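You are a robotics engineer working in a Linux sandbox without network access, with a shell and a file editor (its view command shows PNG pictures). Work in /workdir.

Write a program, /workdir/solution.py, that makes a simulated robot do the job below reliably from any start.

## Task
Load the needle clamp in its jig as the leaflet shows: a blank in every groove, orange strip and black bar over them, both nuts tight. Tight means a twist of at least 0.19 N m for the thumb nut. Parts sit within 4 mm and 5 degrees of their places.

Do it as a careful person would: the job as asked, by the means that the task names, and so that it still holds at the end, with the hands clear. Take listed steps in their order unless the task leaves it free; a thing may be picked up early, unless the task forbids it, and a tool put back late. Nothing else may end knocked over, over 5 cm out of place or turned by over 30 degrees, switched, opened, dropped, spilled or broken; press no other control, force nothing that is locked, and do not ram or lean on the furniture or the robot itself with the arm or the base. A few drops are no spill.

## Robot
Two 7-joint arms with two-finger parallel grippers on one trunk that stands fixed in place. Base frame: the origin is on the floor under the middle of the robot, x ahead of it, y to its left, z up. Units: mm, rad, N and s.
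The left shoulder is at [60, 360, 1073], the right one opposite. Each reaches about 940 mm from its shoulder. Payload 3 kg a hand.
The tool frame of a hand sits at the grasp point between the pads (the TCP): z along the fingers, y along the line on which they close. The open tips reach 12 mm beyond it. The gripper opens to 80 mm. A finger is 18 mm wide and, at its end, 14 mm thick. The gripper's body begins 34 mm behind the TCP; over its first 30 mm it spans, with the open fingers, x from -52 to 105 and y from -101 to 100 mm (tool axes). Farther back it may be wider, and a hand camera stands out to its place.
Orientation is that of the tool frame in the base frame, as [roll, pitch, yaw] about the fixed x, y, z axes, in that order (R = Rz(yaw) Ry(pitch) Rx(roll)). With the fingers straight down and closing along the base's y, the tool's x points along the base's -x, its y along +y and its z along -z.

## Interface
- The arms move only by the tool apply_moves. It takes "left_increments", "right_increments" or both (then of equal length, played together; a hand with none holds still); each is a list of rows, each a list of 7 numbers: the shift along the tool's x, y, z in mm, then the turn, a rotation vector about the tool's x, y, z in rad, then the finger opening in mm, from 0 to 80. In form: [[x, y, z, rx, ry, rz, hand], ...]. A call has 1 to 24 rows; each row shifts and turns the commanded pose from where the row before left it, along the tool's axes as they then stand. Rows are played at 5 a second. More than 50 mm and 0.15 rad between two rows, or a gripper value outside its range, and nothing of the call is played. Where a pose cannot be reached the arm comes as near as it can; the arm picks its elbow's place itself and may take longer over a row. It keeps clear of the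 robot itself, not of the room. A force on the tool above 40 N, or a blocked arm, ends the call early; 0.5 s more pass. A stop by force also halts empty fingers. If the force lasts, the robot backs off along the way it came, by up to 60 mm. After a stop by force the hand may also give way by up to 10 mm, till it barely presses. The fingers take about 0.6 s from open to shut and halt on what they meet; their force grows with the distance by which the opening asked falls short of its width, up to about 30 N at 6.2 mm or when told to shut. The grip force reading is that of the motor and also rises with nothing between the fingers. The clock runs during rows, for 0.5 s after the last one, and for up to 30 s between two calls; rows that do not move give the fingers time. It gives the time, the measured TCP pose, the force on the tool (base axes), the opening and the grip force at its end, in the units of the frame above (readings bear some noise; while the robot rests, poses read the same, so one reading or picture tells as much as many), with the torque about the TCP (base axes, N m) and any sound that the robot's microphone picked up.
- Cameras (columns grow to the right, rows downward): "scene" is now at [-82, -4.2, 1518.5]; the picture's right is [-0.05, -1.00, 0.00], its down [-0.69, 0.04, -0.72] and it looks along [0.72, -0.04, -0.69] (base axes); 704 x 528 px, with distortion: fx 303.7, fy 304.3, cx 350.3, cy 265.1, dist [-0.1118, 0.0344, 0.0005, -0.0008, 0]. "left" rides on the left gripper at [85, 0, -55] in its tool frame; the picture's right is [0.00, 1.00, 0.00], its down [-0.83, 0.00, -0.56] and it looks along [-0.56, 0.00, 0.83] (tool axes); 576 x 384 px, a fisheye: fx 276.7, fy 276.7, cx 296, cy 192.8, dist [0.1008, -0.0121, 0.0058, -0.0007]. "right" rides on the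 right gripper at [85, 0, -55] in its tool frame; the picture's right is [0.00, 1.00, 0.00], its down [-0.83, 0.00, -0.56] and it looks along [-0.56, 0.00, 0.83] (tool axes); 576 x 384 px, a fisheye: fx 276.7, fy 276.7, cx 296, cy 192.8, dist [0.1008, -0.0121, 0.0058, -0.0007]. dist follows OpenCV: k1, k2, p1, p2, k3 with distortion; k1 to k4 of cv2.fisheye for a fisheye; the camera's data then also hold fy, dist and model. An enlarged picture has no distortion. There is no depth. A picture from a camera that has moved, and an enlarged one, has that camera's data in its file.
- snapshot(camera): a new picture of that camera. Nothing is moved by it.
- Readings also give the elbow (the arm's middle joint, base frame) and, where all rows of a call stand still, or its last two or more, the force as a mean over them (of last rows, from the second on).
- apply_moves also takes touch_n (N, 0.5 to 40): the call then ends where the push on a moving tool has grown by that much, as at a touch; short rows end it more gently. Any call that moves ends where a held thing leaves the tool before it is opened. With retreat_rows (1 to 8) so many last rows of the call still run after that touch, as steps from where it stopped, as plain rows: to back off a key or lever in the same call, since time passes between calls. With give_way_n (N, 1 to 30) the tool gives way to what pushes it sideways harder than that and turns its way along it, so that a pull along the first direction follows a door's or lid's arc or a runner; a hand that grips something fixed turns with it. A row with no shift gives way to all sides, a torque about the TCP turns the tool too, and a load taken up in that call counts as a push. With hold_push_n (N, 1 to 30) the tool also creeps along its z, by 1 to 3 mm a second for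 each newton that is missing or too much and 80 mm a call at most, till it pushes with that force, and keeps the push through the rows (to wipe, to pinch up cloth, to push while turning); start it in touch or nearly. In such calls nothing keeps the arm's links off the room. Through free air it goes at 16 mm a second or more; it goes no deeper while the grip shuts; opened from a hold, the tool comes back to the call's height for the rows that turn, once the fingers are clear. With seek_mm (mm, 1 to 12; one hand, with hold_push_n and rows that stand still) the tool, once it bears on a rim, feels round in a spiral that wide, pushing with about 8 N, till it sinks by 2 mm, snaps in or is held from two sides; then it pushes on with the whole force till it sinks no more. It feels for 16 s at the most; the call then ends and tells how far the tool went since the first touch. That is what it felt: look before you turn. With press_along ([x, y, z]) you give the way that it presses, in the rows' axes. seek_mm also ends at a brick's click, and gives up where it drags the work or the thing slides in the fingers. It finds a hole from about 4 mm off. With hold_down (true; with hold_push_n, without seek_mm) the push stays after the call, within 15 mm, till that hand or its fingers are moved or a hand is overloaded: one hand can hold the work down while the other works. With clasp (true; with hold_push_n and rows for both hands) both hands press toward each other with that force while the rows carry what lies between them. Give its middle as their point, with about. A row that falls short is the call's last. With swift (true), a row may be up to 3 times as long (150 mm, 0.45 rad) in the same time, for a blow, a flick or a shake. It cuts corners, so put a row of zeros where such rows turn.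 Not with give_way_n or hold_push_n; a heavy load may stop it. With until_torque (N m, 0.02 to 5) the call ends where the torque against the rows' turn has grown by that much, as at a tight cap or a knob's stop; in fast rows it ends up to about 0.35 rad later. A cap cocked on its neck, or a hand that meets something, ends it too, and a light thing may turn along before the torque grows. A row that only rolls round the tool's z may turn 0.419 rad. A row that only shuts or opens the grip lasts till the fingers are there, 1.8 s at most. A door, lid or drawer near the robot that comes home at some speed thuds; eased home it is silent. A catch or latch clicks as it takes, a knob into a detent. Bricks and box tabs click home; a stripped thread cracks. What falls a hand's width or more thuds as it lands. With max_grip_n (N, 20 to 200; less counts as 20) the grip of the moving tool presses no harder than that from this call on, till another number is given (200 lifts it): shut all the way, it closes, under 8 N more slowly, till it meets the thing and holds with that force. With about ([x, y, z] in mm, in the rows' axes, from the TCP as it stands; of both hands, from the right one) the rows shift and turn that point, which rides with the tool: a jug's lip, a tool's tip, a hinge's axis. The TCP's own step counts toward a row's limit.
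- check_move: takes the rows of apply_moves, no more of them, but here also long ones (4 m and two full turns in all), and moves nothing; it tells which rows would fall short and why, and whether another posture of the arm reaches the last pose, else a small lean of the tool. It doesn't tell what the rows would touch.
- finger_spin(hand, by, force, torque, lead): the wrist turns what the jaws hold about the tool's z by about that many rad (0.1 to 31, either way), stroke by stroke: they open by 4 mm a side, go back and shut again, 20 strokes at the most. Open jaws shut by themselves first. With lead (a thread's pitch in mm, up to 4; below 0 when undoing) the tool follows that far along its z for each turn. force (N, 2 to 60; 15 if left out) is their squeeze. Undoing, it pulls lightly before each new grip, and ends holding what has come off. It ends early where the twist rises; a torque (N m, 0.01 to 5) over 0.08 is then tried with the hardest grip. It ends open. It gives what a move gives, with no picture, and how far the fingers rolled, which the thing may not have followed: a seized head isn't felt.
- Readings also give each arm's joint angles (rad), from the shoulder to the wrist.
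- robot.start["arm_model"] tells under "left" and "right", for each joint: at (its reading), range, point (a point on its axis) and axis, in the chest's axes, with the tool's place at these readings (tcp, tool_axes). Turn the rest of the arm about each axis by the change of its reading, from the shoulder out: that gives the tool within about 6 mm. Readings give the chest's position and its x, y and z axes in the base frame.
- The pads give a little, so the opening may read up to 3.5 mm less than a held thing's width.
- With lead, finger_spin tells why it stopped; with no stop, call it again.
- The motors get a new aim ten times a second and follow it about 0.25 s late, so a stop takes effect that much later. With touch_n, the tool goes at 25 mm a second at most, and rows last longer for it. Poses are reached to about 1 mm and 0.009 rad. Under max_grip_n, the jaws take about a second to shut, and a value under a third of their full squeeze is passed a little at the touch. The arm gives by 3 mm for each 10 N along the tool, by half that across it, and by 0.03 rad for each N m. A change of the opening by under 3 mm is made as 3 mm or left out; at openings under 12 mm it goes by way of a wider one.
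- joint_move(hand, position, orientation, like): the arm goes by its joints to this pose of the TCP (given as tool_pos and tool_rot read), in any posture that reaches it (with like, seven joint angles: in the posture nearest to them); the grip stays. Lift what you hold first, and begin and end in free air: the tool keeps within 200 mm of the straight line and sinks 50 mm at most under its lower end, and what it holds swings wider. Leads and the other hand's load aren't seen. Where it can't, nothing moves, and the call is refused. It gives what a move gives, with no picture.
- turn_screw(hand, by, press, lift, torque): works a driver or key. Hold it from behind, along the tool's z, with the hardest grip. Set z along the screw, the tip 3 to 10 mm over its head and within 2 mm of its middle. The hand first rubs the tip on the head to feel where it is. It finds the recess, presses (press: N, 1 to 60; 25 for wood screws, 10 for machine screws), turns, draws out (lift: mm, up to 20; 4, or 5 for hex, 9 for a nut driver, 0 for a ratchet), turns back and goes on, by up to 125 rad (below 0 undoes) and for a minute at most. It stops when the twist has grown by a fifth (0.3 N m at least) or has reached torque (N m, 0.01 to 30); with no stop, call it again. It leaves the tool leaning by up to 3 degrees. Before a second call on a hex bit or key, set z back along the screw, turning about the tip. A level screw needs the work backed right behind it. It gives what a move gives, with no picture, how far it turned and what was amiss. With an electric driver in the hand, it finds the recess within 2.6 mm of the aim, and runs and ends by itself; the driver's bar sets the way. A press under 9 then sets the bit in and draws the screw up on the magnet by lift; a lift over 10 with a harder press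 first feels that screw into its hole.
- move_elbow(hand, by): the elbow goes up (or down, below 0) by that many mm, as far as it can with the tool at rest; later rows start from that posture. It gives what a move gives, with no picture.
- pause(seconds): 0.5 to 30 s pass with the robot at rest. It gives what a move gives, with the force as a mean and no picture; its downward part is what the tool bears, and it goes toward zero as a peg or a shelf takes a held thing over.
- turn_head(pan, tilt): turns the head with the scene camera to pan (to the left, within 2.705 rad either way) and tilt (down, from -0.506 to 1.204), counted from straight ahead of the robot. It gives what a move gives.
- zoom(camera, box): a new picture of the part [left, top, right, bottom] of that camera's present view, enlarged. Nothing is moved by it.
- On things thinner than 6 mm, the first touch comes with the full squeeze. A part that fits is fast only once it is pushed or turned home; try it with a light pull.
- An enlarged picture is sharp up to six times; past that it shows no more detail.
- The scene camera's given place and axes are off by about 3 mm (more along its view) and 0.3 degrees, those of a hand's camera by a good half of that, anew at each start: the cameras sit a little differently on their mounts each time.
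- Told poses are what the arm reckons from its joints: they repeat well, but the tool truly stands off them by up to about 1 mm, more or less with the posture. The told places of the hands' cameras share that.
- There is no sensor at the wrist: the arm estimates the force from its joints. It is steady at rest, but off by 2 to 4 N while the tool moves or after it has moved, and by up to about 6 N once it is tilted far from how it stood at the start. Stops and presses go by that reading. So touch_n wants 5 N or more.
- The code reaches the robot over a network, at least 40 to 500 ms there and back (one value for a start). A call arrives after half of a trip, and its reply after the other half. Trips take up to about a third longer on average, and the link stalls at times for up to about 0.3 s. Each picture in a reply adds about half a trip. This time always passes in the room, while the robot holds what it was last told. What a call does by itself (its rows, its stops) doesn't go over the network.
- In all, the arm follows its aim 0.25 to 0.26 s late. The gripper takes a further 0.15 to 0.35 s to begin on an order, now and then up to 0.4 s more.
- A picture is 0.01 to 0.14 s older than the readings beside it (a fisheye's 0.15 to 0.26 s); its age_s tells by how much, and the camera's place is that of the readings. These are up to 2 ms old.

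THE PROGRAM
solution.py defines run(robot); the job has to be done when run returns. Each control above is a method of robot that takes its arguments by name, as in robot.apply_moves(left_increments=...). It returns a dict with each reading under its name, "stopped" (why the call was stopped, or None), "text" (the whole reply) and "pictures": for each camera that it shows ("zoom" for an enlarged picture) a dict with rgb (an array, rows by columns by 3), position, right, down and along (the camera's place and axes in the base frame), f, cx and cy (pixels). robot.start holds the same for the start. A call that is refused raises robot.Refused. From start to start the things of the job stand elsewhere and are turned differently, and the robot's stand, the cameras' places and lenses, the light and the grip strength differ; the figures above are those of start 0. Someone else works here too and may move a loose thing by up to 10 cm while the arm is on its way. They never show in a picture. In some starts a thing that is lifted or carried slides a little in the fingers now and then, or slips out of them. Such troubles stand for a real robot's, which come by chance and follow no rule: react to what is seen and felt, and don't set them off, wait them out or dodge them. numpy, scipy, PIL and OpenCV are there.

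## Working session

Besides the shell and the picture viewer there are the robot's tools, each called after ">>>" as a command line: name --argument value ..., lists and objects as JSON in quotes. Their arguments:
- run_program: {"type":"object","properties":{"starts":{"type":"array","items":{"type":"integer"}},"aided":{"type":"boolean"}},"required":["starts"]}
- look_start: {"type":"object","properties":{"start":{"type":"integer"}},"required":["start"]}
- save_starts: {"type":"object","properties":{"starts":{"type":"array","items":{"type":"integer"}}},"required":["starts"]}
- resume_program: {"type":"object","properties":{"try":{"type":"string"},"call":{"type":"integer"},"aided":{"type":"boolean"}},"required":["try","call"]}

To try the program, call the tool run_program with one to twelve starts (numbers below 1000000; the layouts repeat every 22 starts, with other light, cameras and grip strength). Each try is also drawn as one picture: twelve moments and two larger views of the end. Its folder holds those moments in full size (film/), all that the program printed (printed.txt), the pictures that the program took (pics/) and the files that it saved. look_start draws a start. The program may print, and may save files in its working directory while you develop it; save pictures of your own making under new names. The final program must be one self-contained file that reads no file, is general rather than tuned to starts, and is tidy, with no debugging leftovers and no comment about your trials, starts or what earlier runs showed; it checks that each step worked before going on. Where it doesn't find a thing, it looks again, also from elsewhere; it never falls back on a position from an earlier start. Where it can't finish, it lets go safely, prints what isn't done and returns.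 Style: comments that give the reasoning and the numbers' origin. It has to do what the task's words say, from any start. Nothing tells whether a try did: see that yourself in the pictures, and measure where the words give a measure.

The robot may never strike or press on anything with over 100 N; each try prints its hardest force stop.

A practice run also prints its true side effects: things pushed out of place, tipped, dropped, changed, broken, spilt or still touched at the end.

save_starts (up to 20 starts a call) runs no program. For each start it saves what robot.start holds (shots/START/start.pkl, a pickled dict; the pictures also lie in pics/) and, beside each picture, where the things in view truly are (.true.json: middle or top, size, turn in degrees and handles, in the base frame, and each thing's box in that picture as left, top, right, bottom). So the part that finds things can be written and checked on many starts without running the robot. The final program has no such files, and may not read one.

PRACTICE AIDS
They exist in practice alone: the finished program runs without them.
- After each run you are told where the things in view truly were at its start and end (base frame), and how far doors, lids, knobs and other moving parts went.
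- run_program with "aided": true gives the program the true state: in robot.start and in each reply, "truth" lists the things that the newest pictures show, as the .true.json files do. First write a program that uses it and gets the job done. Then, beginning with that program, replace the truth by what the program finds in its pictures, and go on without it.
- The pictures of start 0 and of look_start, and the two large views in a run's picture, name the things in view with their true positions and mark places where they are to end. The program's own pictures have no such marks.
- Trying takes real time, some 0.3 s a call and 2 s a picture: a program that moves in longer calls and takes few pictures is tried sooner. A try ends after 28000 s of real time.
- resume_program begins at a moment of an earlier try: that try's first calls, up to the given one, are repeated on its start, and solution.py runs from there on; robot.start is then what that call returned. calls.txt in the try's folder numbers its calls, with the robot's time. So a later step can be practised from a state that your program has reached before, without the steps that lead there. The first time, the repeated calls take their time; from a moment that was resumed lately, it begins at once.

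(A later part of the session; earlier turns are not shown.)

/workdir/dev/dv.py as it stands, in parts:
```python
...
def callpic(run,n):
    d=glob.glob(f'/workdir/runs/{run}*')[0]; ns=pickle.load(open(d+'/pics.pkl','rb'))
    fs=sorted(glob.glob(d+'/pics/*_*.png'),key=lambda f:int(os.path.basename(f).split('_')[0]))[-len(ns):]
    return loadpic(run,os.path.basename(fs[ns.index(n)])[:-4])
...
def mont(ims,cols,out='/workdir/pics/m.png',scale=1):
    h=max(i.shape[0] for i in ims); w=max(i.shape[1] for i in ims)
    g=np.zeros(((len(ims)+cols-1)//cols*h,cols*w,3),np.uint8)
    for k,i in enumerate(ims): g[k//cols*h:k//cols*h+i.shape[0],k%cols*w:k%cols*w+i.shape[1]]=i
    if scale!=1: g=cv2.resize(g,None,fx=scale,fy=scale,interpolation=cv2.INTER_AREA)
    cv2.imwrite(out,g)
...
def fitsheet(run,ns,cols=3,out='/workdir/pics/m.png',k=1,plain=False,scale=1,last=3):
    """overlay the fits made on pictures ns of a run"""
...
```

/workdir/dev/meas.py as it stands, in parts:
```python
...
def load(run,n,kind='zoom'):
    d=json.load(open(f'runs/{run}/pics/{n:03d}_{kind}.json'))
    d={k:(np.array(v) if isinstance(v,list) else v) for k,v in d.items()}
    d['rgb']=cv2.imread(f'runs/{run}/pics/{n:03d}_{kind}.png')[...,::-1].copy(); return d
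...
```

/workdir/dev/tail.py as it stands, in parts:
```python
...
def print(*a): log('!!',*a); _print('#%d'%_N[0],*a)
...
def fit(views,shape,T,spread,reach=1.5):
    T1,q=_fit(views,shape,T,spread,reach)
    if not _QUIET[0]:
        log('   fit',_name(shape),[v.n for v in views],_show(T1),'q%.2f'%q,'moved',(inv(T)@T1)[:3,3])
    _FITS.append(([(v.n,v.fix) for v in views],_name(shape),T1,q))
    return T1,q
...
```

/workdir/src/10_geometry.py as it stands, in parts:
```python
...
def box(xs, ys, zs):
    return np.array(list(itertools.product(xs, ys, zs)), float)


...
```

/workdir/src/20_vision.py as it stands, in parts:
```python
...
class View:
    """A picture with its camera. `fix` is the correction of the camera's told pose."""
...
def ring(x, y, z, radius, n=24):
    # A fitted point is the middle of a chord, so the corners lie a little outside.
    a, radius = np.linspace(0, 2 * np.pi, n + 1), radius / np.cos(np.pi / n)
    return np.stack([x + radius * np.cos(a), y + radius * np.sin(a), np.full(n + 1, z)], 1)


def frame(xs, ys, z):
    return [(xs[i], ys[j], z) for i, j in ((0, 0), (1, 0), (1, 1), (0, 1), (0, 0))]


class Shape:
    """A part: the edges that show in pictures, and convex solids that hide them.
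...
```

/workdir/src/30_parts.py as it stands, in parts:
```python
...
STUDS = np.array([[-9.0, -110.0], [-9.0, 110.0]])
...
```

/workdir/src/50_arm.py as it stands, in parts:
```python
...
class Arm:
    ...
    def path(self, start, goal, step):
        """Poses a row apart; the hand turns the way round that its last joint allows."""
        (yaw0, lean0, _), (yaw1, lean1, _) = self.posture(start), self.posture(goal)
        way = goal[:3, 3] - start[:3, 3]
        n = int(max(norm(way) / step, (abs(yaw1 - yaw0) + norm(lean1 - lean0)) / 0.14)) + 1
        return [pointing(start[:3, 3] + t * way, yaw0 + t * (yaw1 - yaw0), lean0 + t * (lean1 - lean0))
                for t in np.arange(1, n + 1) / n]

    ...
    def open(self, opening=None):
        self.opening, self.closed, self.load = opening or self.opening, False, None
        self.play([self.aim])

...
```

```bash
cd /workdir && grep -n -B6 "Mishap: the strip is not" runs/020_start3/log.txt | cut -c1-220 | head -30; echo; grep -B3 "Mishap: the pallet is not" runs/020_start{2,9,25}/log.txt | cut -c12-200 | grep fit; echo; grep -A12 "^#219" runs/020_start3/log.txt | cut -c1-400; sed -n '/^#2[0-9] /,/no room/p' runs/020_start2/log.txt | cut -c1-200 | tail -22
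```

```text
270-== checkpoint install_strip call 174 real 359 s
271-#175 t341 apply_ l rows24  -> [ 507.7  311.2 1031.9] w79.8 g0 F[-0.3  2.9  2.2]  q [ 0.7 -0.4 -0.6  2.6 -0.5  0.6  0.3]
272-#176 t342 apply_ l rows2  -> [ 500.2  329.9 1039.4] w79.8 g0 F[-0.2  0.6 -0.7]  q [ 0.7 -0.5 -0.6  2.6 -0.5  0.7  0.4]
273-#177 t348 apply_ r rows24  -> [ 611.7 -338.3  895.5] w39.1 g0 F[-0.6  0.1  1.8]  q [ 0.1  0.3 -0.2  2.2  0.7  0.9  1. ]
274-#178 t349 apply_ r rows4  -> [ 724.1 -341.5  846.6] w39.1 g0 F[-1.6 -2.   0.6]  q [ 0.1  0.7 -0.2  1.7  0.8  1.   1. ]
275-   fit STRIP [179] [ 723.89 -358.23  763.78] [-0.04  0.   -1.4 ] q1.00 moved [-0.32 -2.23  6.96]
276:!! Mishap: the strip is not where it was.
--
309-== checkpoint install_strip call 190 real 396 s
310-#191 t387 apply_ l rows24  -> [ 505.9  310.2 1032.3] w79.8 g0 F[0.  1.6 0.7]  q [ 0.9 -0.5 -0.8  2.6 -0.6  0.7  0.4]
311-#192 t388 apply_ l rows2  -> [ 499.1  329.8 1039.7] w79.8 g0 F[0.4 1.5 0.7]  q [ 0.8 -0.6 -0.8  2.6 -0.6  0.7  0.5]
312-#193 t393 apply_ r rows24  -> [ 611.2 -339.9  894.4] w39.1 g0 F[-2.5 -1.1  1.4]  q [ 0.5  0.4 -0.6  2.1  0.9  1.   0.9]
313-#194 t395 apply_ r rows4  -> [ 723.8 -342.8  846.9] w39.1 g0 F[-1.5 -0.9 -0.2]  q [ 0.4  0.8 -0.5  1.7  1.   1.1  0.9]
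314-   fit STRIP [195] [ 724.07 -358.04  763.55] [-0.05 -0.   -1.39] q1.00 moved [ 0.27 -1.16  2.99]
315:!! Mishap: the strip is not where it was.
--
348-== checkpoint install_strip call 206 real 431 s
349-#207 t431 apply_ l rows24  -> [ 507.5  311.2 1032.1] w79.8 g0 F[1.  2.  1.2]  q [ 1.  -0.6 -0.9  2.6 -0.8  0.8  0.5]
350-#208 t432 apply_ l rows2  -> [ 499.5  329.7 1039.5] w79.8 g0 F[-0.8  1.9  1.8]  q [ 1.  -0.6 -0.9  2.6 -0.7  0.8  0.6]
351-#209 t437 apply_ r rows24  -> [ 611.5 -339.6  893.8] w39.5 g0 F[-1.2  0.3  1.6]  q [ 0.7  0.5 -0.8  2.1  1.   1.   0.8]
352-#210 t439 apply_ r rows4  -> [ 723.8 -342.9  846.9] w39.5 g0 F[-0.4 -1.1 -0.5]  q [ 0.5  0.8 -0.7  1.7  1.1  1.2  0.9]
353-   fit STRIP [211] [ 724.01 -357.9   763.81] [-0.08 -0.   -1.36] q1.00 moved [ 0.51 -1.07  3.44]
354:!! Mishap: the strip is not where it was.

art2/log.txt-   fit PALLET [119] [803.5  236.65 739.14] [-0.01  0.25  2.12] q0.45 moved [ 0.25  0.19 -0.57]
art2/log.txt-   fit PALLET [129] [802.21 272.18 738.77] [-0.19  0.1   1.91] q0.12 moved [ 0.99 -0.56 -0.93]
art2/log.txt-   fit PALLET [136] [800.22 272.58 739.73] [ 0.07 -0.1   2.07] q0.49 moved [-0.52  0.44  0.02]
art9/log.txt-   fit PALLET [43] [694.67 268.87 740.38] [-0.03 -0.07 -7.81] q0.18 moved [-0.23 -0.36 -0.  ]
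art9/log.txt-   fit PALLET [128] [692.51 231.67 739.3 ] [-0.02  0.01 -7.73] q0.32 moved [ 0.89 -0.08 -1.07]
art25/log.txt-   fit PALLET [106] [677.75 232.23 739.53] [ 0.14  0.21 32.37] q0.38 moved [ 0.5  -0.06 -0.32]

#219 t466 apply_ l rows2  -> [691.8  40.3 853.9] w79.8 g0 F[-1.   4.4  1.2]  q [ 2.7 -1.  -2.1  1.8 -1.8  0.9 -1.6]
   fit shape [220] [818.28 -49.72 749.48] [ 0.21 -0.1   0.1 ] q0.87 moved [-0.02  0.28  0.37]
   gleams_in 0 1.50
   gleams_in 1 1.79
   gleams_in 2 1.77
   gleams_in 3 1.97
   gleams_in 4 2.14
   gleams_in 5 1.84
   gleams_in 6 1.35
   gleams_in 7 1.58
   gleams_in 8 1.55
   gleams_in 9 1.62
#221 t468 apply_ l rows5  -> [691.7 -67.8 854.3] w79.8 g0 F[1.3 3.2 0.7]  q [ 2.9 -1.7 -1.6  1.6 -2.3  1.4 -1.8]
#26 t50 apply_ r rows3  -> [ 614.1 -395.8  779.9] w63.0 g0 F[0.5 0.6 1.3]  q [-0.1  0.6 -0.1  2.   0.7  0.8  0.7]
#27 t54 apply_ r rows17 {'touch_n': 7.0} -> [ 614.  -396.8  756.6] w63.0 g0 F[-0.3  0.3  2.2]  q [-0.1  0.7 -0.1  2.   0.7  0.8  0.7]
#28 t56 apply_ r rows1  -> [ 613.7 -396.8  756.5] w51.9 g44 F[-1.3  0.4  3.5]  q [-0.1  0.7 -0.1  2.   0.7  0.8  0.7]
#29 t57 apply_ r rows5  -> [ 614.2 -396.3  768.6] w51.9 g44 F[-0.4  0.7 -6.1]  q [-0.1  0.6 -0.1  2.   0.7  0.8  0.7]
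#30 t61 apply_ r rows15  -> [817.7 -50.8 781.5] w51.9 g44 F[-0.7  0.6 -3.5]  q [ 0.3  1.3 -0.   0.8  0.6  1.   1.6]
   fit JAW [31] [818.22 -51.02 765.61] [-0.09 -0.74  0.19] q0.96 moved [ 0.13 -0.62  0.15]
   fit JIG [31] [817.83 -50.57 751.11] [ 0.03 -0.09 -0.14] q0.89 moved [0.43 0.22 0.77]
   see_held [-7.39  0.12 15.25] [112.16 111.75  26.24]
#32 t63 apply_ r rows2  -> [817.6 -50.7 781.9] w51.9 g44 F[ 0.2  1.2 -3.2]  q [ 0.3  1.3 -0.   0.8  0.6  1.   1.6]
   fit JAW [33] [818.04 -50.76 765.92] [-0.1  -0.73 -0.29] q0.96 moved [ 0.01 -0.   -0.01]
   fit JIG [33] [817.7  -50.38 750.88] [ 0.04 -0.1  -0.14] q0.88 moved [-0.13 -0.31 -0.23]
   see_held [-7.4   0.14 15.25] [112.17 111.74  26.21]
#34 t65 apply_ r rows2  -> [817.3 -50.1 781.7] w51.9 g44 F[ 0.   1.  -3.9]  q [ 0.3  1.3 -0.   0.8  0.6  1.   1.6]
#35 t68 apply_ r rows13 {'touch_n': 9.0} -> [817.  -50.  766.6] w51.9 g44 F[ 0.   0.5 -0.5]  q [ 0.3  1.3 -0.   0.7  0.6  1.   1.6]
#36 t69 apply_ r rows1  -> [817.1 -49.8 766.1] w62.9 g0 F[0.3 0.4 1.8]  q [ 0.3  1.3 -0.   0.7  0.6  1.   1.6]
#37 t71 apply_ r rows3  -> [817.  -50.1 836.2] w62.9 g0 F[-0.1  1.   0.1]  q [ 0.3  1.2 -0.   0.9  0.6  1.   1.6]
   fit JIG [38] [817.64 -50.28 751.14] [-0.21 -0.38 -0.11] q0.93 moved [-0.05  0.1   0.26]
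   fit JAW [38] [817.37 -49.68 750.84] [ 0.14 -0.15 -0.1 ] q0.87 moved [-0.27  0.6  -0.3 ]
== checkpoint cover_blanks call 38 real 106 s
#39 t74 apply_ r rows7  -> [ 738.4 -301.5  850.5] w38.9 g0 F[-0.4  2.   0.8]  q [ 0.1  0.7 -0.1  1.7  0.7  0.9  1.2]
   fit STRIP [40] [ 735.25 -316.83  762.82] [-0.03 -0.   -3.75] q0.99 moved [-0.37 -0.31  1.68]
!! Mishap: there is no room to take the strip.
```

```bash
cd /workdir && grep "PALLET \[1[0-9]\]" runs/020_start9/log.txt | cut -c1-120; python -c "
exec(open('dev/dv.py').read())
fitsheet('020_start9',[43,128],2,out='pics/a.png',last=1,k=1)
fitsheet('020_start2',[119,136],2,out='pics/b.png',last=1,k=1)
mont([cv2.imread('pics/a.png'),cv2.imread('pics/b.png')],1)
"
```

```text
   fit PALLET [14] [692.82 231.72 739.03] [-0.17 -0.42 -7.79] q0.32 moved [0.41 0.43 0.  ]
   fit PALLET [14] [692.82 231.72 739.03] [-0.17 -0.42 -7.79] q0.32 moved [0.41 0.43 0.  ]
   fit PALLET [14] [692.83 231.75 739.03] [-0.14 -0.42 -7.77] q0.36 moved [0.63 0.03 0.  ]
   fit PALLET [14] [690.39 213.7  739.03] [-0.21 -0.41 -7.81] q0.47 moved [1.13 0.27 0.  ]
   fit PALLET [14] [690.39 213.7  739.03] [-0.21 -0.41 -7.81] q0.47 moved [1.13 0.27 0.  ]
   fit PALLET [14] [690.39 213.7  739.03] [-0.21 -0.4  -7.82] q0.47 moved [0.63 0.   0.  ]
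   fit PALLET [14] [694.62 244.6  739.03] [-0.4  -0.35 -8.03] q0.54 moved [0.85 0.43 0.  ]
   fit PALLET [14] [694.62 244.6  739.03] [-0.4  -0.35 -8.03] q0.54 moved [0.85 0.43 0.  ]
   fit PALLET [14] [694.62 244.6  739.03] [-0.4  -0.35 -8.03] q0.53 moved [0.62 0.01 0.  ]
   fit PALLET [14] [688.01 196.06 739.03] [-0.03 -0.43 -7.67] q0.11 moved [0.6  0.46 0.  ]
   fit PALLET [14] [690.66 195.52 736.03] [-2.28 -1.12 -9.7 ] q0.48 moved [ 5.32  0.62 -5.1 ]
   fit PALLET [14] [690.8  195.53 735.89] [-2.29 -1.12 -9.68] q0.45 moved [ 5.13 -0.28 -5.39]
   fit PALLET [14] [697.1  262.84 739.03] [-0.03 -0.39 -7.77] q0.60 moved [ 0.19 -0.44  0.  ]
   fit PALLET [14] [697.1  262.84 739.03] [-0.03 -0.39 -7.77] q0.60 moved [ 0.19 -0.44  0.  ]
   fit PALLET [14] [697.1  262.84 739.03] [-0.03 -0.39 -7.77] q0.60 moved [0.62 0.   0.  ]
```

View /workdir/pics/m.png

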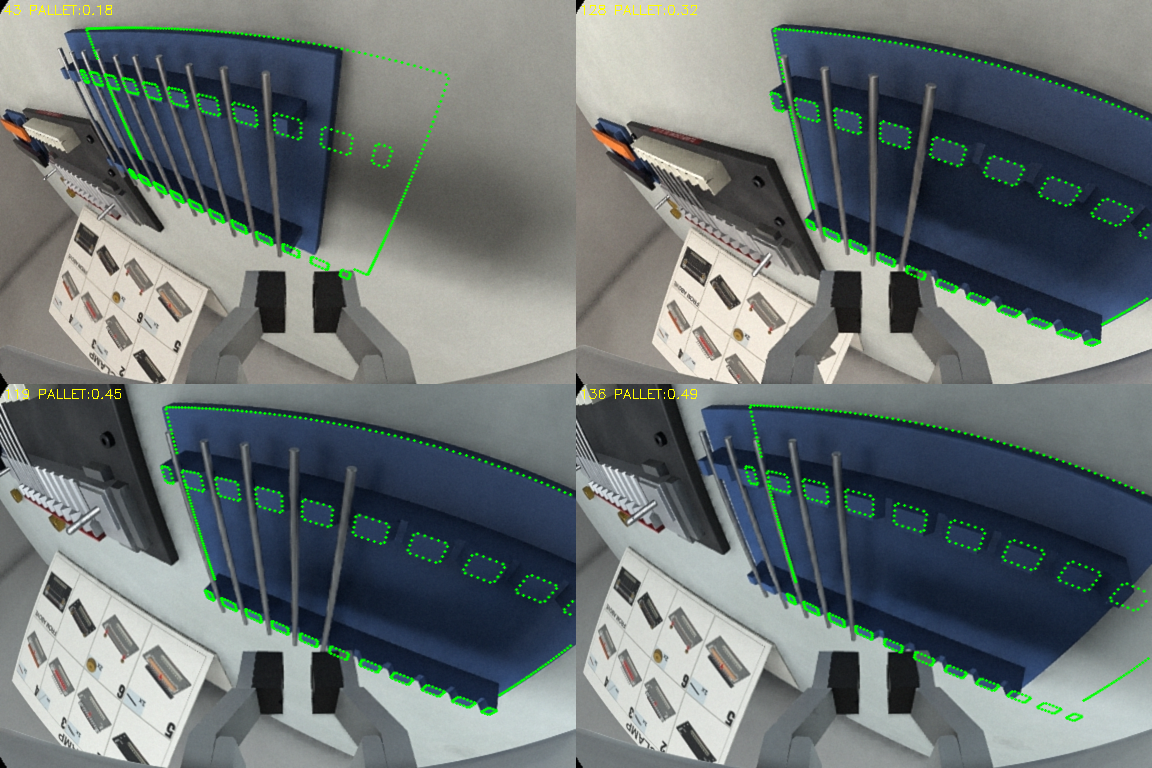

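```bash
cd /workdir && sed -n '/^#19[5-9]/,/^#219/p' runs/020_start9/log.txt | cut -c1-200 | head -60; python - <<'EOF'
exec(open('dev/dv.py').read())
import json
print([(t['name'],t['size']) for t in json.load(open(glob.glob('shots/0/pics/*scene.true.json')[0]))['things']][:20] if 0 else '')
def plank(thick,hw,hl=121.85):
    lines = [frame((-hw, hw), (-hl, hl), z) for z in (0.15, thick - 0.15)]
    lines += [ring(0, y, thick, 3.75) for y in STUDS[:, 1]]
    return Shape(lines, [box((-hw, hw), (-hl, hl), (0.15, thick - 0.15))], step=1.5,ends=89.9)
for nm,th in(('STRIP',6),('BAR',10)):
  rows=[]
  for d in sorted(glob.glob('/workdir/runs/020*')+glob.glob('/workdir/runs/017*')):
    run=os.path.basename(d); F=pickle.load(open(d+'/fits.pkl','rb'))
    c=[f for f in F if f[1]==nm and f[0][0][0]>30 and abs(f[2][2,3]-761)<5 and f[3]>0.8 and f[2][1,3]<-250][:1]
    for vs,_,T,q in c:
        v=View(callpic(run,vs[0][0]),vs[0][1]); out=[]
        for hw in(13.7,13.85,14,14.15,14.3):
            T1,q1=fit([v],plank(th,hw),T,[3,3,5,.004,.004,.02],1.5); T1,q1=fit([v],plank(th,hw),T1,[3,3,5,.004,.004,.02],1.0); out.append(T1[2,3]-760)
        print(nm,run,np.array(out))
EOF
```

```text
#195 t392 apply_ l rows2  -> [ 501.3  328.7 1039.3] w79.9 g0 F[ 1.3 -0.8 -0.5]  q [ 0.6 -0.4 -0.5  2.6 -0.4  0.7  0.4]
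#196 t398 apply_ r rows24  -> [ 622.5 -338.2  894.7] w38.9 g0 F[ 1.  -0.4 -0.7]  q [ 0.2  0.3 -0.3  2.1  0.8  0.9  1. ]
#197 t400 apply_ r rows4  -> [ 744.5 -341.8  846.2] w38.9 g0 F[ 0.8 -1.  -0.7]  q [ 0.1  0.7 -0.2  1.6  0.8  1.   1. ]
   fit STRIP [198] [ 742.82 -357.48  762.24] [-0.06  0.   -0.78] q1.00 moved [ 0.32 -0.49  1.84]
#199 t402 apply_ r rows3  -> [ 743.5 -343.   799. ] w38.9 g0 F[0.2 0.2 0.5]  q [ 0.1  0.8 -0.2  1.6  0.8  0.9  1. ]
#200 t406 apply_ r rows17 {'touch_n': 7.0} -> [ 743.6 -343.4  775.3] w38.9 g0 F[ 0.9  0.  -0.2]  q [ 0.1  0.9 -0.2  1.6  0.8  0.9  1. ]
#201 t407 apply_ r rows1  -> [ 743.6 -343.4  775.3] w26.8 g33 F[ 1.  -0.2 -0.5]  q [ 0.1  0.9 -0.2  1.6  0.8  0.9  1. ]
#202 t409 apply_ r rows5  -> [ 743.5 -343.5  787. ] w26.8 g33 F[ 1.  -0.8 -2.3]  q [ 0.1  0.9 -0.2  1.6  0.8  0.9  1. ]
#203 t412 apply_ r rows12  -> [808.2 -35.4 815.3] w0.0 g26 F[ 1.3 -0.2 -2.6] stopped in row 12 (right hand): the held thing left the tool; the commanded pose is now the measured one q [ 0.4  1.2 -0.1 
!! right stopped in row 12 (right hand): the held thing left the tool; the commanded pose is now the measured one
!! Mishap: the strip slipped out of the right hand.
#204 t413 apply_ r rows2  -> [808.4 -35.7 856.1] w0.0 g26 F[0.8 0.9 1. ]  q [ 0.4  1.1 -0.1  0.9  0.7  1.   1.6]
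== checkpoint cover_blanks call 204 real 461 s
#205 t419 apply_ r rows24  -> [700.7 -42.7 855.7] w79.6 g0 F[-0.7 -0.6 -1.2]  q [ 0.4  0.7  0.1  1.8  0.1  0.3 -0.4]
#206 t424 apply_ r rows23  -> [720.2 -50.1 856.4] w79.6 g0 F[-0.3 -1.8 -1.1]  q [ 0.4  0.7 -0.1  1.8 -1.   0.2 -1.8]
   fit STRIP [208] [813.77 -71.16 762.24] [-0.01 -0.    0.3 ] q0.48 moved [-0.28 -0.99  0.  ]
   fit STRIP [208] [808.   -77.82 792.98] [ -0.6  -11.27  -0.28] q0.27 moved [-0.53 -5.    6.27]
   fit STRIP [208] [807.58 -90.71 793.23] [-0.85 -0.75 -0.41] q0.36 moved [-2.03 -7.34  6.07]
   fit STRIP [208] [813.68 -91.55 762.24] [-0.   -0.01  0.33] q0.28 moved [ 0.24 -3.4   0.  ]
   fit STRIP [208] [810.39 -90.73 787.45] [ -0.77 -12.8   -0.29] q0.42 moved [  0.34 -11.27  -0.89]
   fit STRIP [208] [807.54 -97.62 793.36] [-1.09 -0.96 -0.48] q0.28 moved [-1.93 -6.02  5.81]
   fit STRIP [208] [814.06 -53.56 762.23] [-0.   -0.   -0.75] q0.18 moved [-0.57 -1.41 -0.  ]
   fit STRIP [208] [809.37 -49.35 789.15] [ 1.94 -6.13  0.52] q0.52 moved [-0.87  3.36  5.17]
   fit STRIP [208] [809.42 -46.62 786.25] [-4.02 -1.58 -1.04] q0.63 moved [-0.61 -0.98  2.88]
   fit STRIP [208] [ 813.88 -108.25  762.24] [ 0.01 -0.01  0.35] q0.42 moved [-0.07  0.43  0.  ]
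   fit STRIP [208] [807.83 -96.5  793.55] [ -1.01 -12.01  -0.37] q0.28 moved [-0.39 -7.35  5.38]
   fit STRIP [208] [ 807.47 -106.58  793.5 ] [-1.35 -0.94 -0.55] q0.24 moved [-1.65 -7.32  5.11]
   fit STRIP [208] [816.28 -25.5  762.24] [ 0.05 -0.04 -2.07] q0.34 moved [ 0.67 -0.04  0.  ]
   fit STRIP [208] [809.77 -47.85 788.04] [ 2.01 -7.11  0.53] q0.40 moved [-0.44 -0.19  6.3 ]
   fit STRIP [208] [809.42 -46.64 786.29] [-3.99 -1.6  -1.03] q0.63 moved [-0.72 -1.33  2.86]
   find_in ('strip', 207, True, '[809.42 -46.62 786.25] [-4.02 -1.58 -1.04]')
#209 t434 apply_ r rows24  -> [700.5 -40.4 865.4] w39.6 g0 F[-0.6 -2.  -0.2]  q [ 0.4  0.6  0.   1.8  0.2  0.3 -0.2]
#210 t439 apply_ r rows22  -> [809.5 -31.  874.9] w39.6 g0 F[ 0.5 -0.6 -1.1]  q [ 0.4  1.1 -0.2  0.9  0.6  1.   1.6]
   fit STRIP [211] [807.27 -45.83 792.43] [-1.03 -1.7  -0.22] q0.83 moved [-0.02 -2.68  3.78]
!! Mishap: the strip is not where it was.
== checkpoint cover_blanks call 211 real 486 s
#212 t445 apply_ r rows24  -> [700.7 -38.3 865.9] w79.6 g0 F[ 1.1 -0.9 -0.2]  q [ 0.4  0.6  0.   1.8  0.   0.3 -0.4]
#213 t450 apply_ r rows22  -> [722.1 -47.2 856.2] w79.6 g0 F[-0.6 -0.7  1.4]  q [ 0.5  0.7 -0.1  1.7 -1.   0.2 -1.8]
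   fit STRIP [215] [813.3  -71.83 762.24] [-0.01 -0.01  0.29] q0.48 moved [-0.76 -1.67  0.  ]
   fit STRIP [215] [808.99 -81.61 790.39] [-3.46 -9.81 -1.16] q0.44 moved [-0.03 -3.79  3.13]
   fit STRIP [215] [808.94 -83.44 789.89] [-2.7  -3.54 -1.06] q0.41 moved [-0.88 -4.85  3.9 ]
   fit STRIP [215] [813.32 -87.24 762.24] [-0.01 -0.01  0.32] q0.25 moved [-0.14 -0.33  0.  ]
   fit STRIP [215] [810.5  -89.35 786.9 ] [ -1.24 -11.75  -0.45] q0.42 moved [  0.06 -10.22  -1.27]
   fit STRIP [215] [808.71 -90.59 790.4 ] [-2.44 -3.   -1.03] q0.36 moved [-0.72 -4.43  3.65]
   fit STRIP [215] [813.88 -61.31 762.24] [-0.   -0.   -0.85] q0.26 moved [-0.47 -0.41 -0.  ]
   fit STRIP [215] [809.67 -47.66 787.92] [ 1.31 -3.59  0.32] q0.57 moved [-0.75  4.59  3.79]
   fit STRIP [215] [809.92 -47.97 787.39] [-2.44 -4.13 -0.96] q0.68 moved [-0.57 -2.21  3.8 ]
   fit STRIP [215] [ 813.42 -108.02  762.24] [ 0.   -0.01  0.33] q0.44 moved [-0.57 -0.58 -0.  ]
   fit STRIP [215] [809.03 -94.01 790.46] [ -3.45 -11.36  -1.12] q0.32 moved [-0.17 -4.85  2.48]
   fit STRIP [215] [808.68 -94.33 790.53] [-2.91 -3.4  -1.17] q0.25 moved [-0.91 -4.32  3.78]
   fit STRIP [215] [815.96 -26.35 762.24] [ 0.06 -0.04 -2.01] q0.37 moved [0.38 0.36 0.  ]
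   fit STRIP [215] [809.13 -45.94 787.98] [ 1.35 -1.29  0.09] q0.31 moved [0.02 1.32 4.42]
   fit STRIP [215] [816.42 -44.62 784.91] [ 2.27 54.91  3.95] q0.12 moved [-0.02 -3.67  1.95]
   find_in ('strip', 214, True, '[809.92 -47.97 787.39] [-2.44 -4.13 -0.96]')
#216 t461 apply_ r rows24  -> [700.6 -39.  866.4] w39.6 g0 F[-0.5 -2.6 -1. ]  q [ 0.4  0.6  0.   1.8  0.2  0.3 -0.2]
#217 t466 apply_ r rows22  -> [809.8 -32.3 876.8] w39.6 g0 F[ 0.9 -1.4  0. ]  q [ 0.4  1.  -0.2  1.   0.6  0.9  1.6]
   fit STRIP [218] [807.53 -47.08 791.84] [-0.34 -4.29 -0.12] q0.93 moved [ 0.91 -1.35  2.15]
!! Mishap: the strip is not where it was.
== checkpoint cover_blanks call 218 real 512 s
#219 t472 apply_ r rows24  -> [699.9 -40.7 867.2] w79.6 g0 F[ 1.1 -0.5 -0.5]  q [ 0.4  0.6  0.1  1.8  0.   0.3 -0.4]

STRIP 017_start10 [ 2.78  1.35  0.63  0.01 -0.57]
STRIP 017_start11 [ 1.98  1.13  0.42 -0.18 -0.76]
STRIP 017_start22 [ 2.61  1.28  0.59 -0.02 -0.59]
STRIP 017_start23 [ 2.32  1.23  0.54 -0.11 -0.72]
STRIP 017_start24 [3.88 2.34 1.63 1.03 0.46]
STRIP 017_start25 [ 3.66  1.55  0.73  0.08 -0.51]
STRIP 017_start26 [ 2.28  1.3   0.6  -0.04 -0.61]
STRIP 017_start7 [ 5.42  1.93  0.82  0.19 -0.4 ]
STRIP 017_start9 [ 2.12  1.04  0.29 -0.39 -1.1 ]
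STRIP 020_start2 [ 4.82  2.91  1.02 -0.22 -2.66]
STRIP 020_start22 [ 5.18  3.41  1.64 -0.12 -1.88]
STRIP 020_start25 [ 5.79  4.01  2.2   0.43 -1.36]
STRIP 020_start3 [ 6.11  4.32  2.54  0.75 -1.01]
STRIP 020_start8 [ 6.45  4.63  2.84  1.04 -0.74]
STRIP 020_start9 [ 4.22  2.4   0.57 -1.24 -3.04]
BAR 017_start10 [1.13 0.96 0.65 0.36 0.02]
BAR 017_start11 [ 0.64  0.21 -0.23 -0.64 -0.91]
BAR 017_start22 [ 0.64  0.39 -0.03 -0.42 -0.79]
BAR 017_start23 [ 1.34  1.06  0.65  0.16 -0.26]
BAR 017_start24 [0.48 0.49 0.41 0.24 0.1 ]
BAR 017_start25 [ 1.29  0.87  0.43  0.02 -0.32]
BAR 017_start26 [1.76 1.36 0.91 0.46 0.05]
BAR 017_start7 [ 0.54  0.28 -0.08 -0.43 -0.78]
BAR 017_start9 [ 0.32 -0.12 -0.59 -1.04 -1.43]
BAR 020_start2 [ 3.3   1.58  0.17 -1.45 -2.78]
BAR 020_start22 [ 2.9   1.2  -0.59 -2.28 -4.08]
```

```bash
cd /workdir && sed -n '/checkpoint screw_on_nut1/,$p' runs/020_start22/log.txt | cut -c1-170 | awk '/^   twist/{printf "%s ",$2; next} /rows1  ->/&&/g[23][0-9]/{c++; if(c>1) next} {print}' | head -60; grep -h "see_nut\|finger r\|finger l" runs/020_start2/log.txt | cut -c1-170;  grep -h "^   twist" runs/020_start2/log.txt | awk '{printf "%s ",$2}'
```

```text
== checkpoint screw_on_nut1 call 339 real 1052 s
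== checkpoint fetch_nut_nut1 call 339 real 1052 s
#340 t808 apply_ r rows11  -> [ 499.  -326.2 1038.6] w37.8 g0 F[0.3 2.4 0. ]  q [ 0.2 -0.4 -0.1  2.7 -0.1  0.6  0.2]
#341 t811 apply_ l rows15  -> [ 635.1 -114.6  800.9] w38.1 g0 F[0.  0.1 0.2]  q [ 1.   1.  -0.4  1.3  0.4  0.9  0.5]
   fit NUT [342] [ 636.16 -114.12  739.22] [ 0.01 -0.12 -0.  ] q0.95 moved [-0.39 -0.2   0.  ]
#343 t813 apply_ l rows2  -> [ 635.5 -114.   780. ] w38.1 g0 F[0.8 1.7 0.9]  q [ 0.9  1.1 -0.4  1.3  0.4  0.9  0.5]
#344 t817 apply_ l rows18 {'touch_n': 7.0} -> [ 635.6 -114.1  756.3] w38.1 g0 F[-1.3  0.8  0.4]  q [ 0.9  1.1 -0.4  1.2  0.4  0.9  0.5]
#345 t818 apply_ l rows1  -> [ 635.6 -114.1  756.2] w24.6 g38 F[-1.8  0.8  0.1]  q [ 0.9  1.1 -0.4  1.2  0.4  0.9  0.5]
#346 t820 apply_ l rows5  -> [ 635.9 -114.   767.7] w24.6 g39 F[-0.4 -0.2 -0.8]  q [ 0.9  1.1 -0.4  1.2  0.4  0.9  0.5]
#347 t823 apply_ l rows10  -> [808.5  59.9 825.5] w24.6 g39 F[ 0.2  1.  -1.6]  q [ 0.5  1.3 -0.4  0.7  0.4  1.2  0.3]
   fit NUT [348] [812.15  59.44 806.93] [-1.54 -3.69 -0.02] q0.94 moved [ 1.29 -0.23 -0.75]
   fit shape [348] [816.12 -50.23 747.75] [ 0.07  0.19 -0.12] q0.85 moved [-0.18  0.11  0.03]
   see_nut [ 4.94 -0.83 27.84]
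#349 t825 apply_ l rows2  -> [805.   60.9 825.4] w24.6 g39 F[ 0.4  1.8 -0.9]  q [ 0.5  1.2 -0.4  0.8  0.4  1.1  0.3]
   fit NUT [350] [808.07  59.8  807.2 ] [-1.49 -3.5  -0.02] q0.95 moved [ 1.88 -0.15 -1.36]
   fit shape [350] [815.81 -50.95 747.87] [ 0.05  0.23 -0.1 ] q0.84 moved [-0.3   0.28  0.13]
   see_nut [ 1.17  0.24 27.99]
#351 t827 apply_ l rows2  -> [804.1  60.9 825.3] w24.6 g39 F[-0.2  1.5 -0.8]  q [ 0.5  1.2 -0.4  0.8  0.4  1.1  0.3]
   fit NUT [352] [807.59  59.77 806.73] [-1.41 -3.85 -0.02] q0.92 moved [ 0.04 -0.18  0.26]
   fit shape [352] [815.93 -51.04 747.87] [ 0.04  0.26 -0.11] q0.86 moved [ 0.12 -0.09 -0.01]
   see_nut [ 0.54  0.28 27.54]
#353 t830 apply_ l rows2  -> [804.1  60.9 825.2] w24.6 g39 F[-0.1  1.5 -0.8]  q [ 0.5  1.2 -0.4  0.8  0.4  1.1  0.3]
#354 t834 apply_ l rows19 {'touch_n': 7.0} -> [804.8  60.7 803.1] w24.6 g39 F[1.3 1.5 1. ] stopped in row 19 (left hand): the force on the tool changed by as much as was 
#355 t877 finger l rows0 {'by': 12.566370614359172, 'lead': 1.0, 'torque': 0.3} -> [806.9  60.7 801.5] w38.7 g0 F[0.3 2.2 1. ]  q [ 0.3  1.3  0.3  0.7 -0.3  1.1 -2.7]
    TEXT fingers rolled: 12.566 | strokes: 5 torque [-0.16, 0.21, 0.15]
#356 t882 apply_ l rows24  -> [808.3  60.9 822.8] w38.7 g0 F[-1.3  0.2  0.3]  q [ 0.4  1.2 -0.1  0.7  0.1  1.1  0.4]
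   fit NUT [357] [806.87  59.66 783.75] [ 0.04  0.19 -0.07] q0.94 moved [-0.44 -0.22  0.57]
   fit shape [357] [815.61 -51.05 748.19] [ 0.1   0.19 -0.23] q0.84 moved [-0.33 -0.01  0.33]
   see_nut [0.05 0.18 4.14]
#358 t887 apply_ l rows16 {'touch_n': 7.0} -> [807.8  60.2 800.3] w38.7 g0 F[-1.3  0.5  0.3]  q [ 0.4  1.3 -0.1  0.7  0.1  1.1  0.4]
#359 t943 finger l rows0 {'by': 15.707963267948966, 'lead': 1.0, 'torque': 0.3} -> [807.   60.4 798.1] w38.7 g0 F[-0.2  1.4 -0.5]  q [ 0.2  1.3  0.3  0.7 -0.4  1.1 -2.7]
    TEXT fingers rolled: 15.708 | strokes: 6 torque [-0.19, 0.03, 0.28]
#360 t948 apply_ l rows24  -> [808.7  61.1 821.2] w38.7 g0 F[-0.7  1.2  0.6]  q [ 0.4  1.2 -0.1  0.8  0.1  1.1  0.4]
   fit NUT [361] [806.28  59.21 780.58] [ 0.12  0.16 -0.19] q0.94 moved [ 0.22  0.1  -0.04]
   fit shape [361] [815.68 -51.21 747.18] [ 0.11  0.32 -0.04] q0.84 moved [ 0.58  0.33 -1.01]
   see_nut [-0.33 -0.07  1.93]
#362 t954 apply_ l rows18 {'touch_n': 7.0} -> [808.   61.5 797.3] w38.7 g0 F[-1.4  1.2  0.3]  q [ 0.4  1.3 -0.1  0.7  0.1  1.1  0.4]
#363 t1018 finger l rows0 {'by': 15.2669939618645, 'lead': 1.0, 'torque': 0.3} -> [807.1  59.9 799.9] w38.4 g0 F[-1.2  1.   0.8] the twist at the wrist rose to the torque
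    TEXT fingers rolled: 14.573 | strokes: 7 | stopped: the twist at the wrist rose to the torque asked for torque [-0.22, 0.09, 0.02]
#364 t1022 apply_ l rows16  -> [809.4  61.2 820.4] w38.4 g0 F[-1.   0.2 -0.3]  q [ 0.4  1.2 -0.1  0.7  0.1  1.1  0.4]
   fit NUT [365] [806.72  58.94 779.85] [ 0.12  0.34 -0.  ] q0.92 moved [ 0.88 -0.35 -0.79]
   fit shape [365] [815.73 -51.25 748.01] [ 0.14  0.26 -0.22] q0.83 moved [ 0.05 -0.03 -0.68]
   see_nut [-0.23 -0.33  0.34]
#366 t1027 apply_ l rows18 {'touch_n': 7.0} -> [808.6  61.4 795.3] w38.4 g0 F[-1.1  1.5  0.5]  q [ 0.4  1.3 -0.1  0.7  0.1  1.1  0.4]
#367 t1030 apply_ l rows8  -> [808.2  60.9 794.8] w38.4 g0 F[-0.3  1.9  0.6]  q [ 0.4  1.3 -0.1  0.7  0.1  1.1  0.8]
0.132 0.487 0.440 #380 t1044 apply_ l rows1  -> [808.1  60.7 795. ] w24.9 g40 F[-1.3 -0.1 -0.8]  q [ 0.4  1.3 -0.1  0.7  0.1  1.1  0.6]
0.383 0.407 0.157 0.123 0.230 0.200 0.237 0.213 0.247 0.290 0.190 0.203 #416 t1085 apply_ l rows1  -> [807.7  60.6 794.8] w37.5 g0 F[-1.1  0.7  1.1]  q [ 0.4  1.3  0.   0.7 -0.   1.1 -0.2]
!! nut 1: twist 0.33
#417 t1086 apply_ l rows2  -> [808.1  61.  835.8] w37.5 g0 F[-1.5  0.1 -0.4]  q [ 0.4  1.2  0.   0.8 -0.   1.1 -0.2]
#418 t1090 apply_ l rows12  -> [ 501.6  332.2 1038.7] w37.5 g0 F[0.2 2.2 0.1]  q [ 0.2 -0.4 -0.2  2.7 -0.1  0.6  0.2]
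real 1617 s, cpu 57 s
   see_nut [-0.68 -0.36 27.68]
#284 t634 finger r rows0 {'by': 12.566370614359172, 'lead': 1.0, 'torque': 0.3} -> [ 806.4 -159.9  800.4] w38.8 g0 F[ 0.3 -0.6  1.4]  q [ 0.3  1.1 -0.   1.1  0.   1.   0.
   see_nut [-0.76 -0.54  4.58]
#288 t704 finger r rows0 {'by': 15.707963267948966, 'lead': 1.0, 'torque': 0.3} -> [ 807.1 -160.1  797.7] w38.8 g0 F[ 0.6  0.4 -0.4]  q [ 0.3  1.1  0.   1.  -0.   1.   0.
   see_nut [-0.88 -0.5   2.04]
#292 t773 finger r rows0 {'by': 15.707963267948966, 'lead': 1.0, 'torque': 0.3} -> [ 806.7 -160.1  796.5] w38.6 g0 F[0.8 1.9 0.8] the twist at the wrist rose to the torqu
   see_nut [-0.58 -0.4   0.31]
   see_nut [ 2.69 -0.38 29.21]
   see_nut [ 0.57 -0.49 29.19]
#360 t910 finger l rows0 {'by': 12.566370614359172, 'lead': 1.0, 'torque': 0.3} -> [806.1  61.  799.5] w39.8 g0 F[ 1.3 -0.2  0. ]  q [ 0.2  1.3  0.3  0.8 -0.3  1.1 -2.7]
   see_nut [-0.37 -0.2   4.22]
#364 t976 finger l rows0 {'by': 15.707963267948966, 'lead': 1.0, 'torque': 0.3} -> [806.4  61.2 796.2] w38.8 g0 F[0.8 0.8 0.9]  q [ 0.2  1.3  0.3  0.8 -0.4  1.1 -2.7]
   see_nut [-0.44  0.13  1.83]
#368 t1040 finger l rows0 {'by': 14.644091849865552, 'lead': 1.0, 'torque': 0.3} -> [806.   62.6 796.8] w38.6 g0 F[0.4 0.4 0. ] the twist at the wrist rose to the torque 
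   see_nut [-0.65  0.07  0.51]
-0.053 0.150 0.060 0.037 0.010 0.300 0.280 0.257 0.253 0.097 0.033 0.143 0.040 -0.223 0.197 0.133 0.210 0.187 0.317 0.457 0.390 0.240 0.317 0.197 0.247 -0.217 0.137 0.443 0.593 0.280 
```

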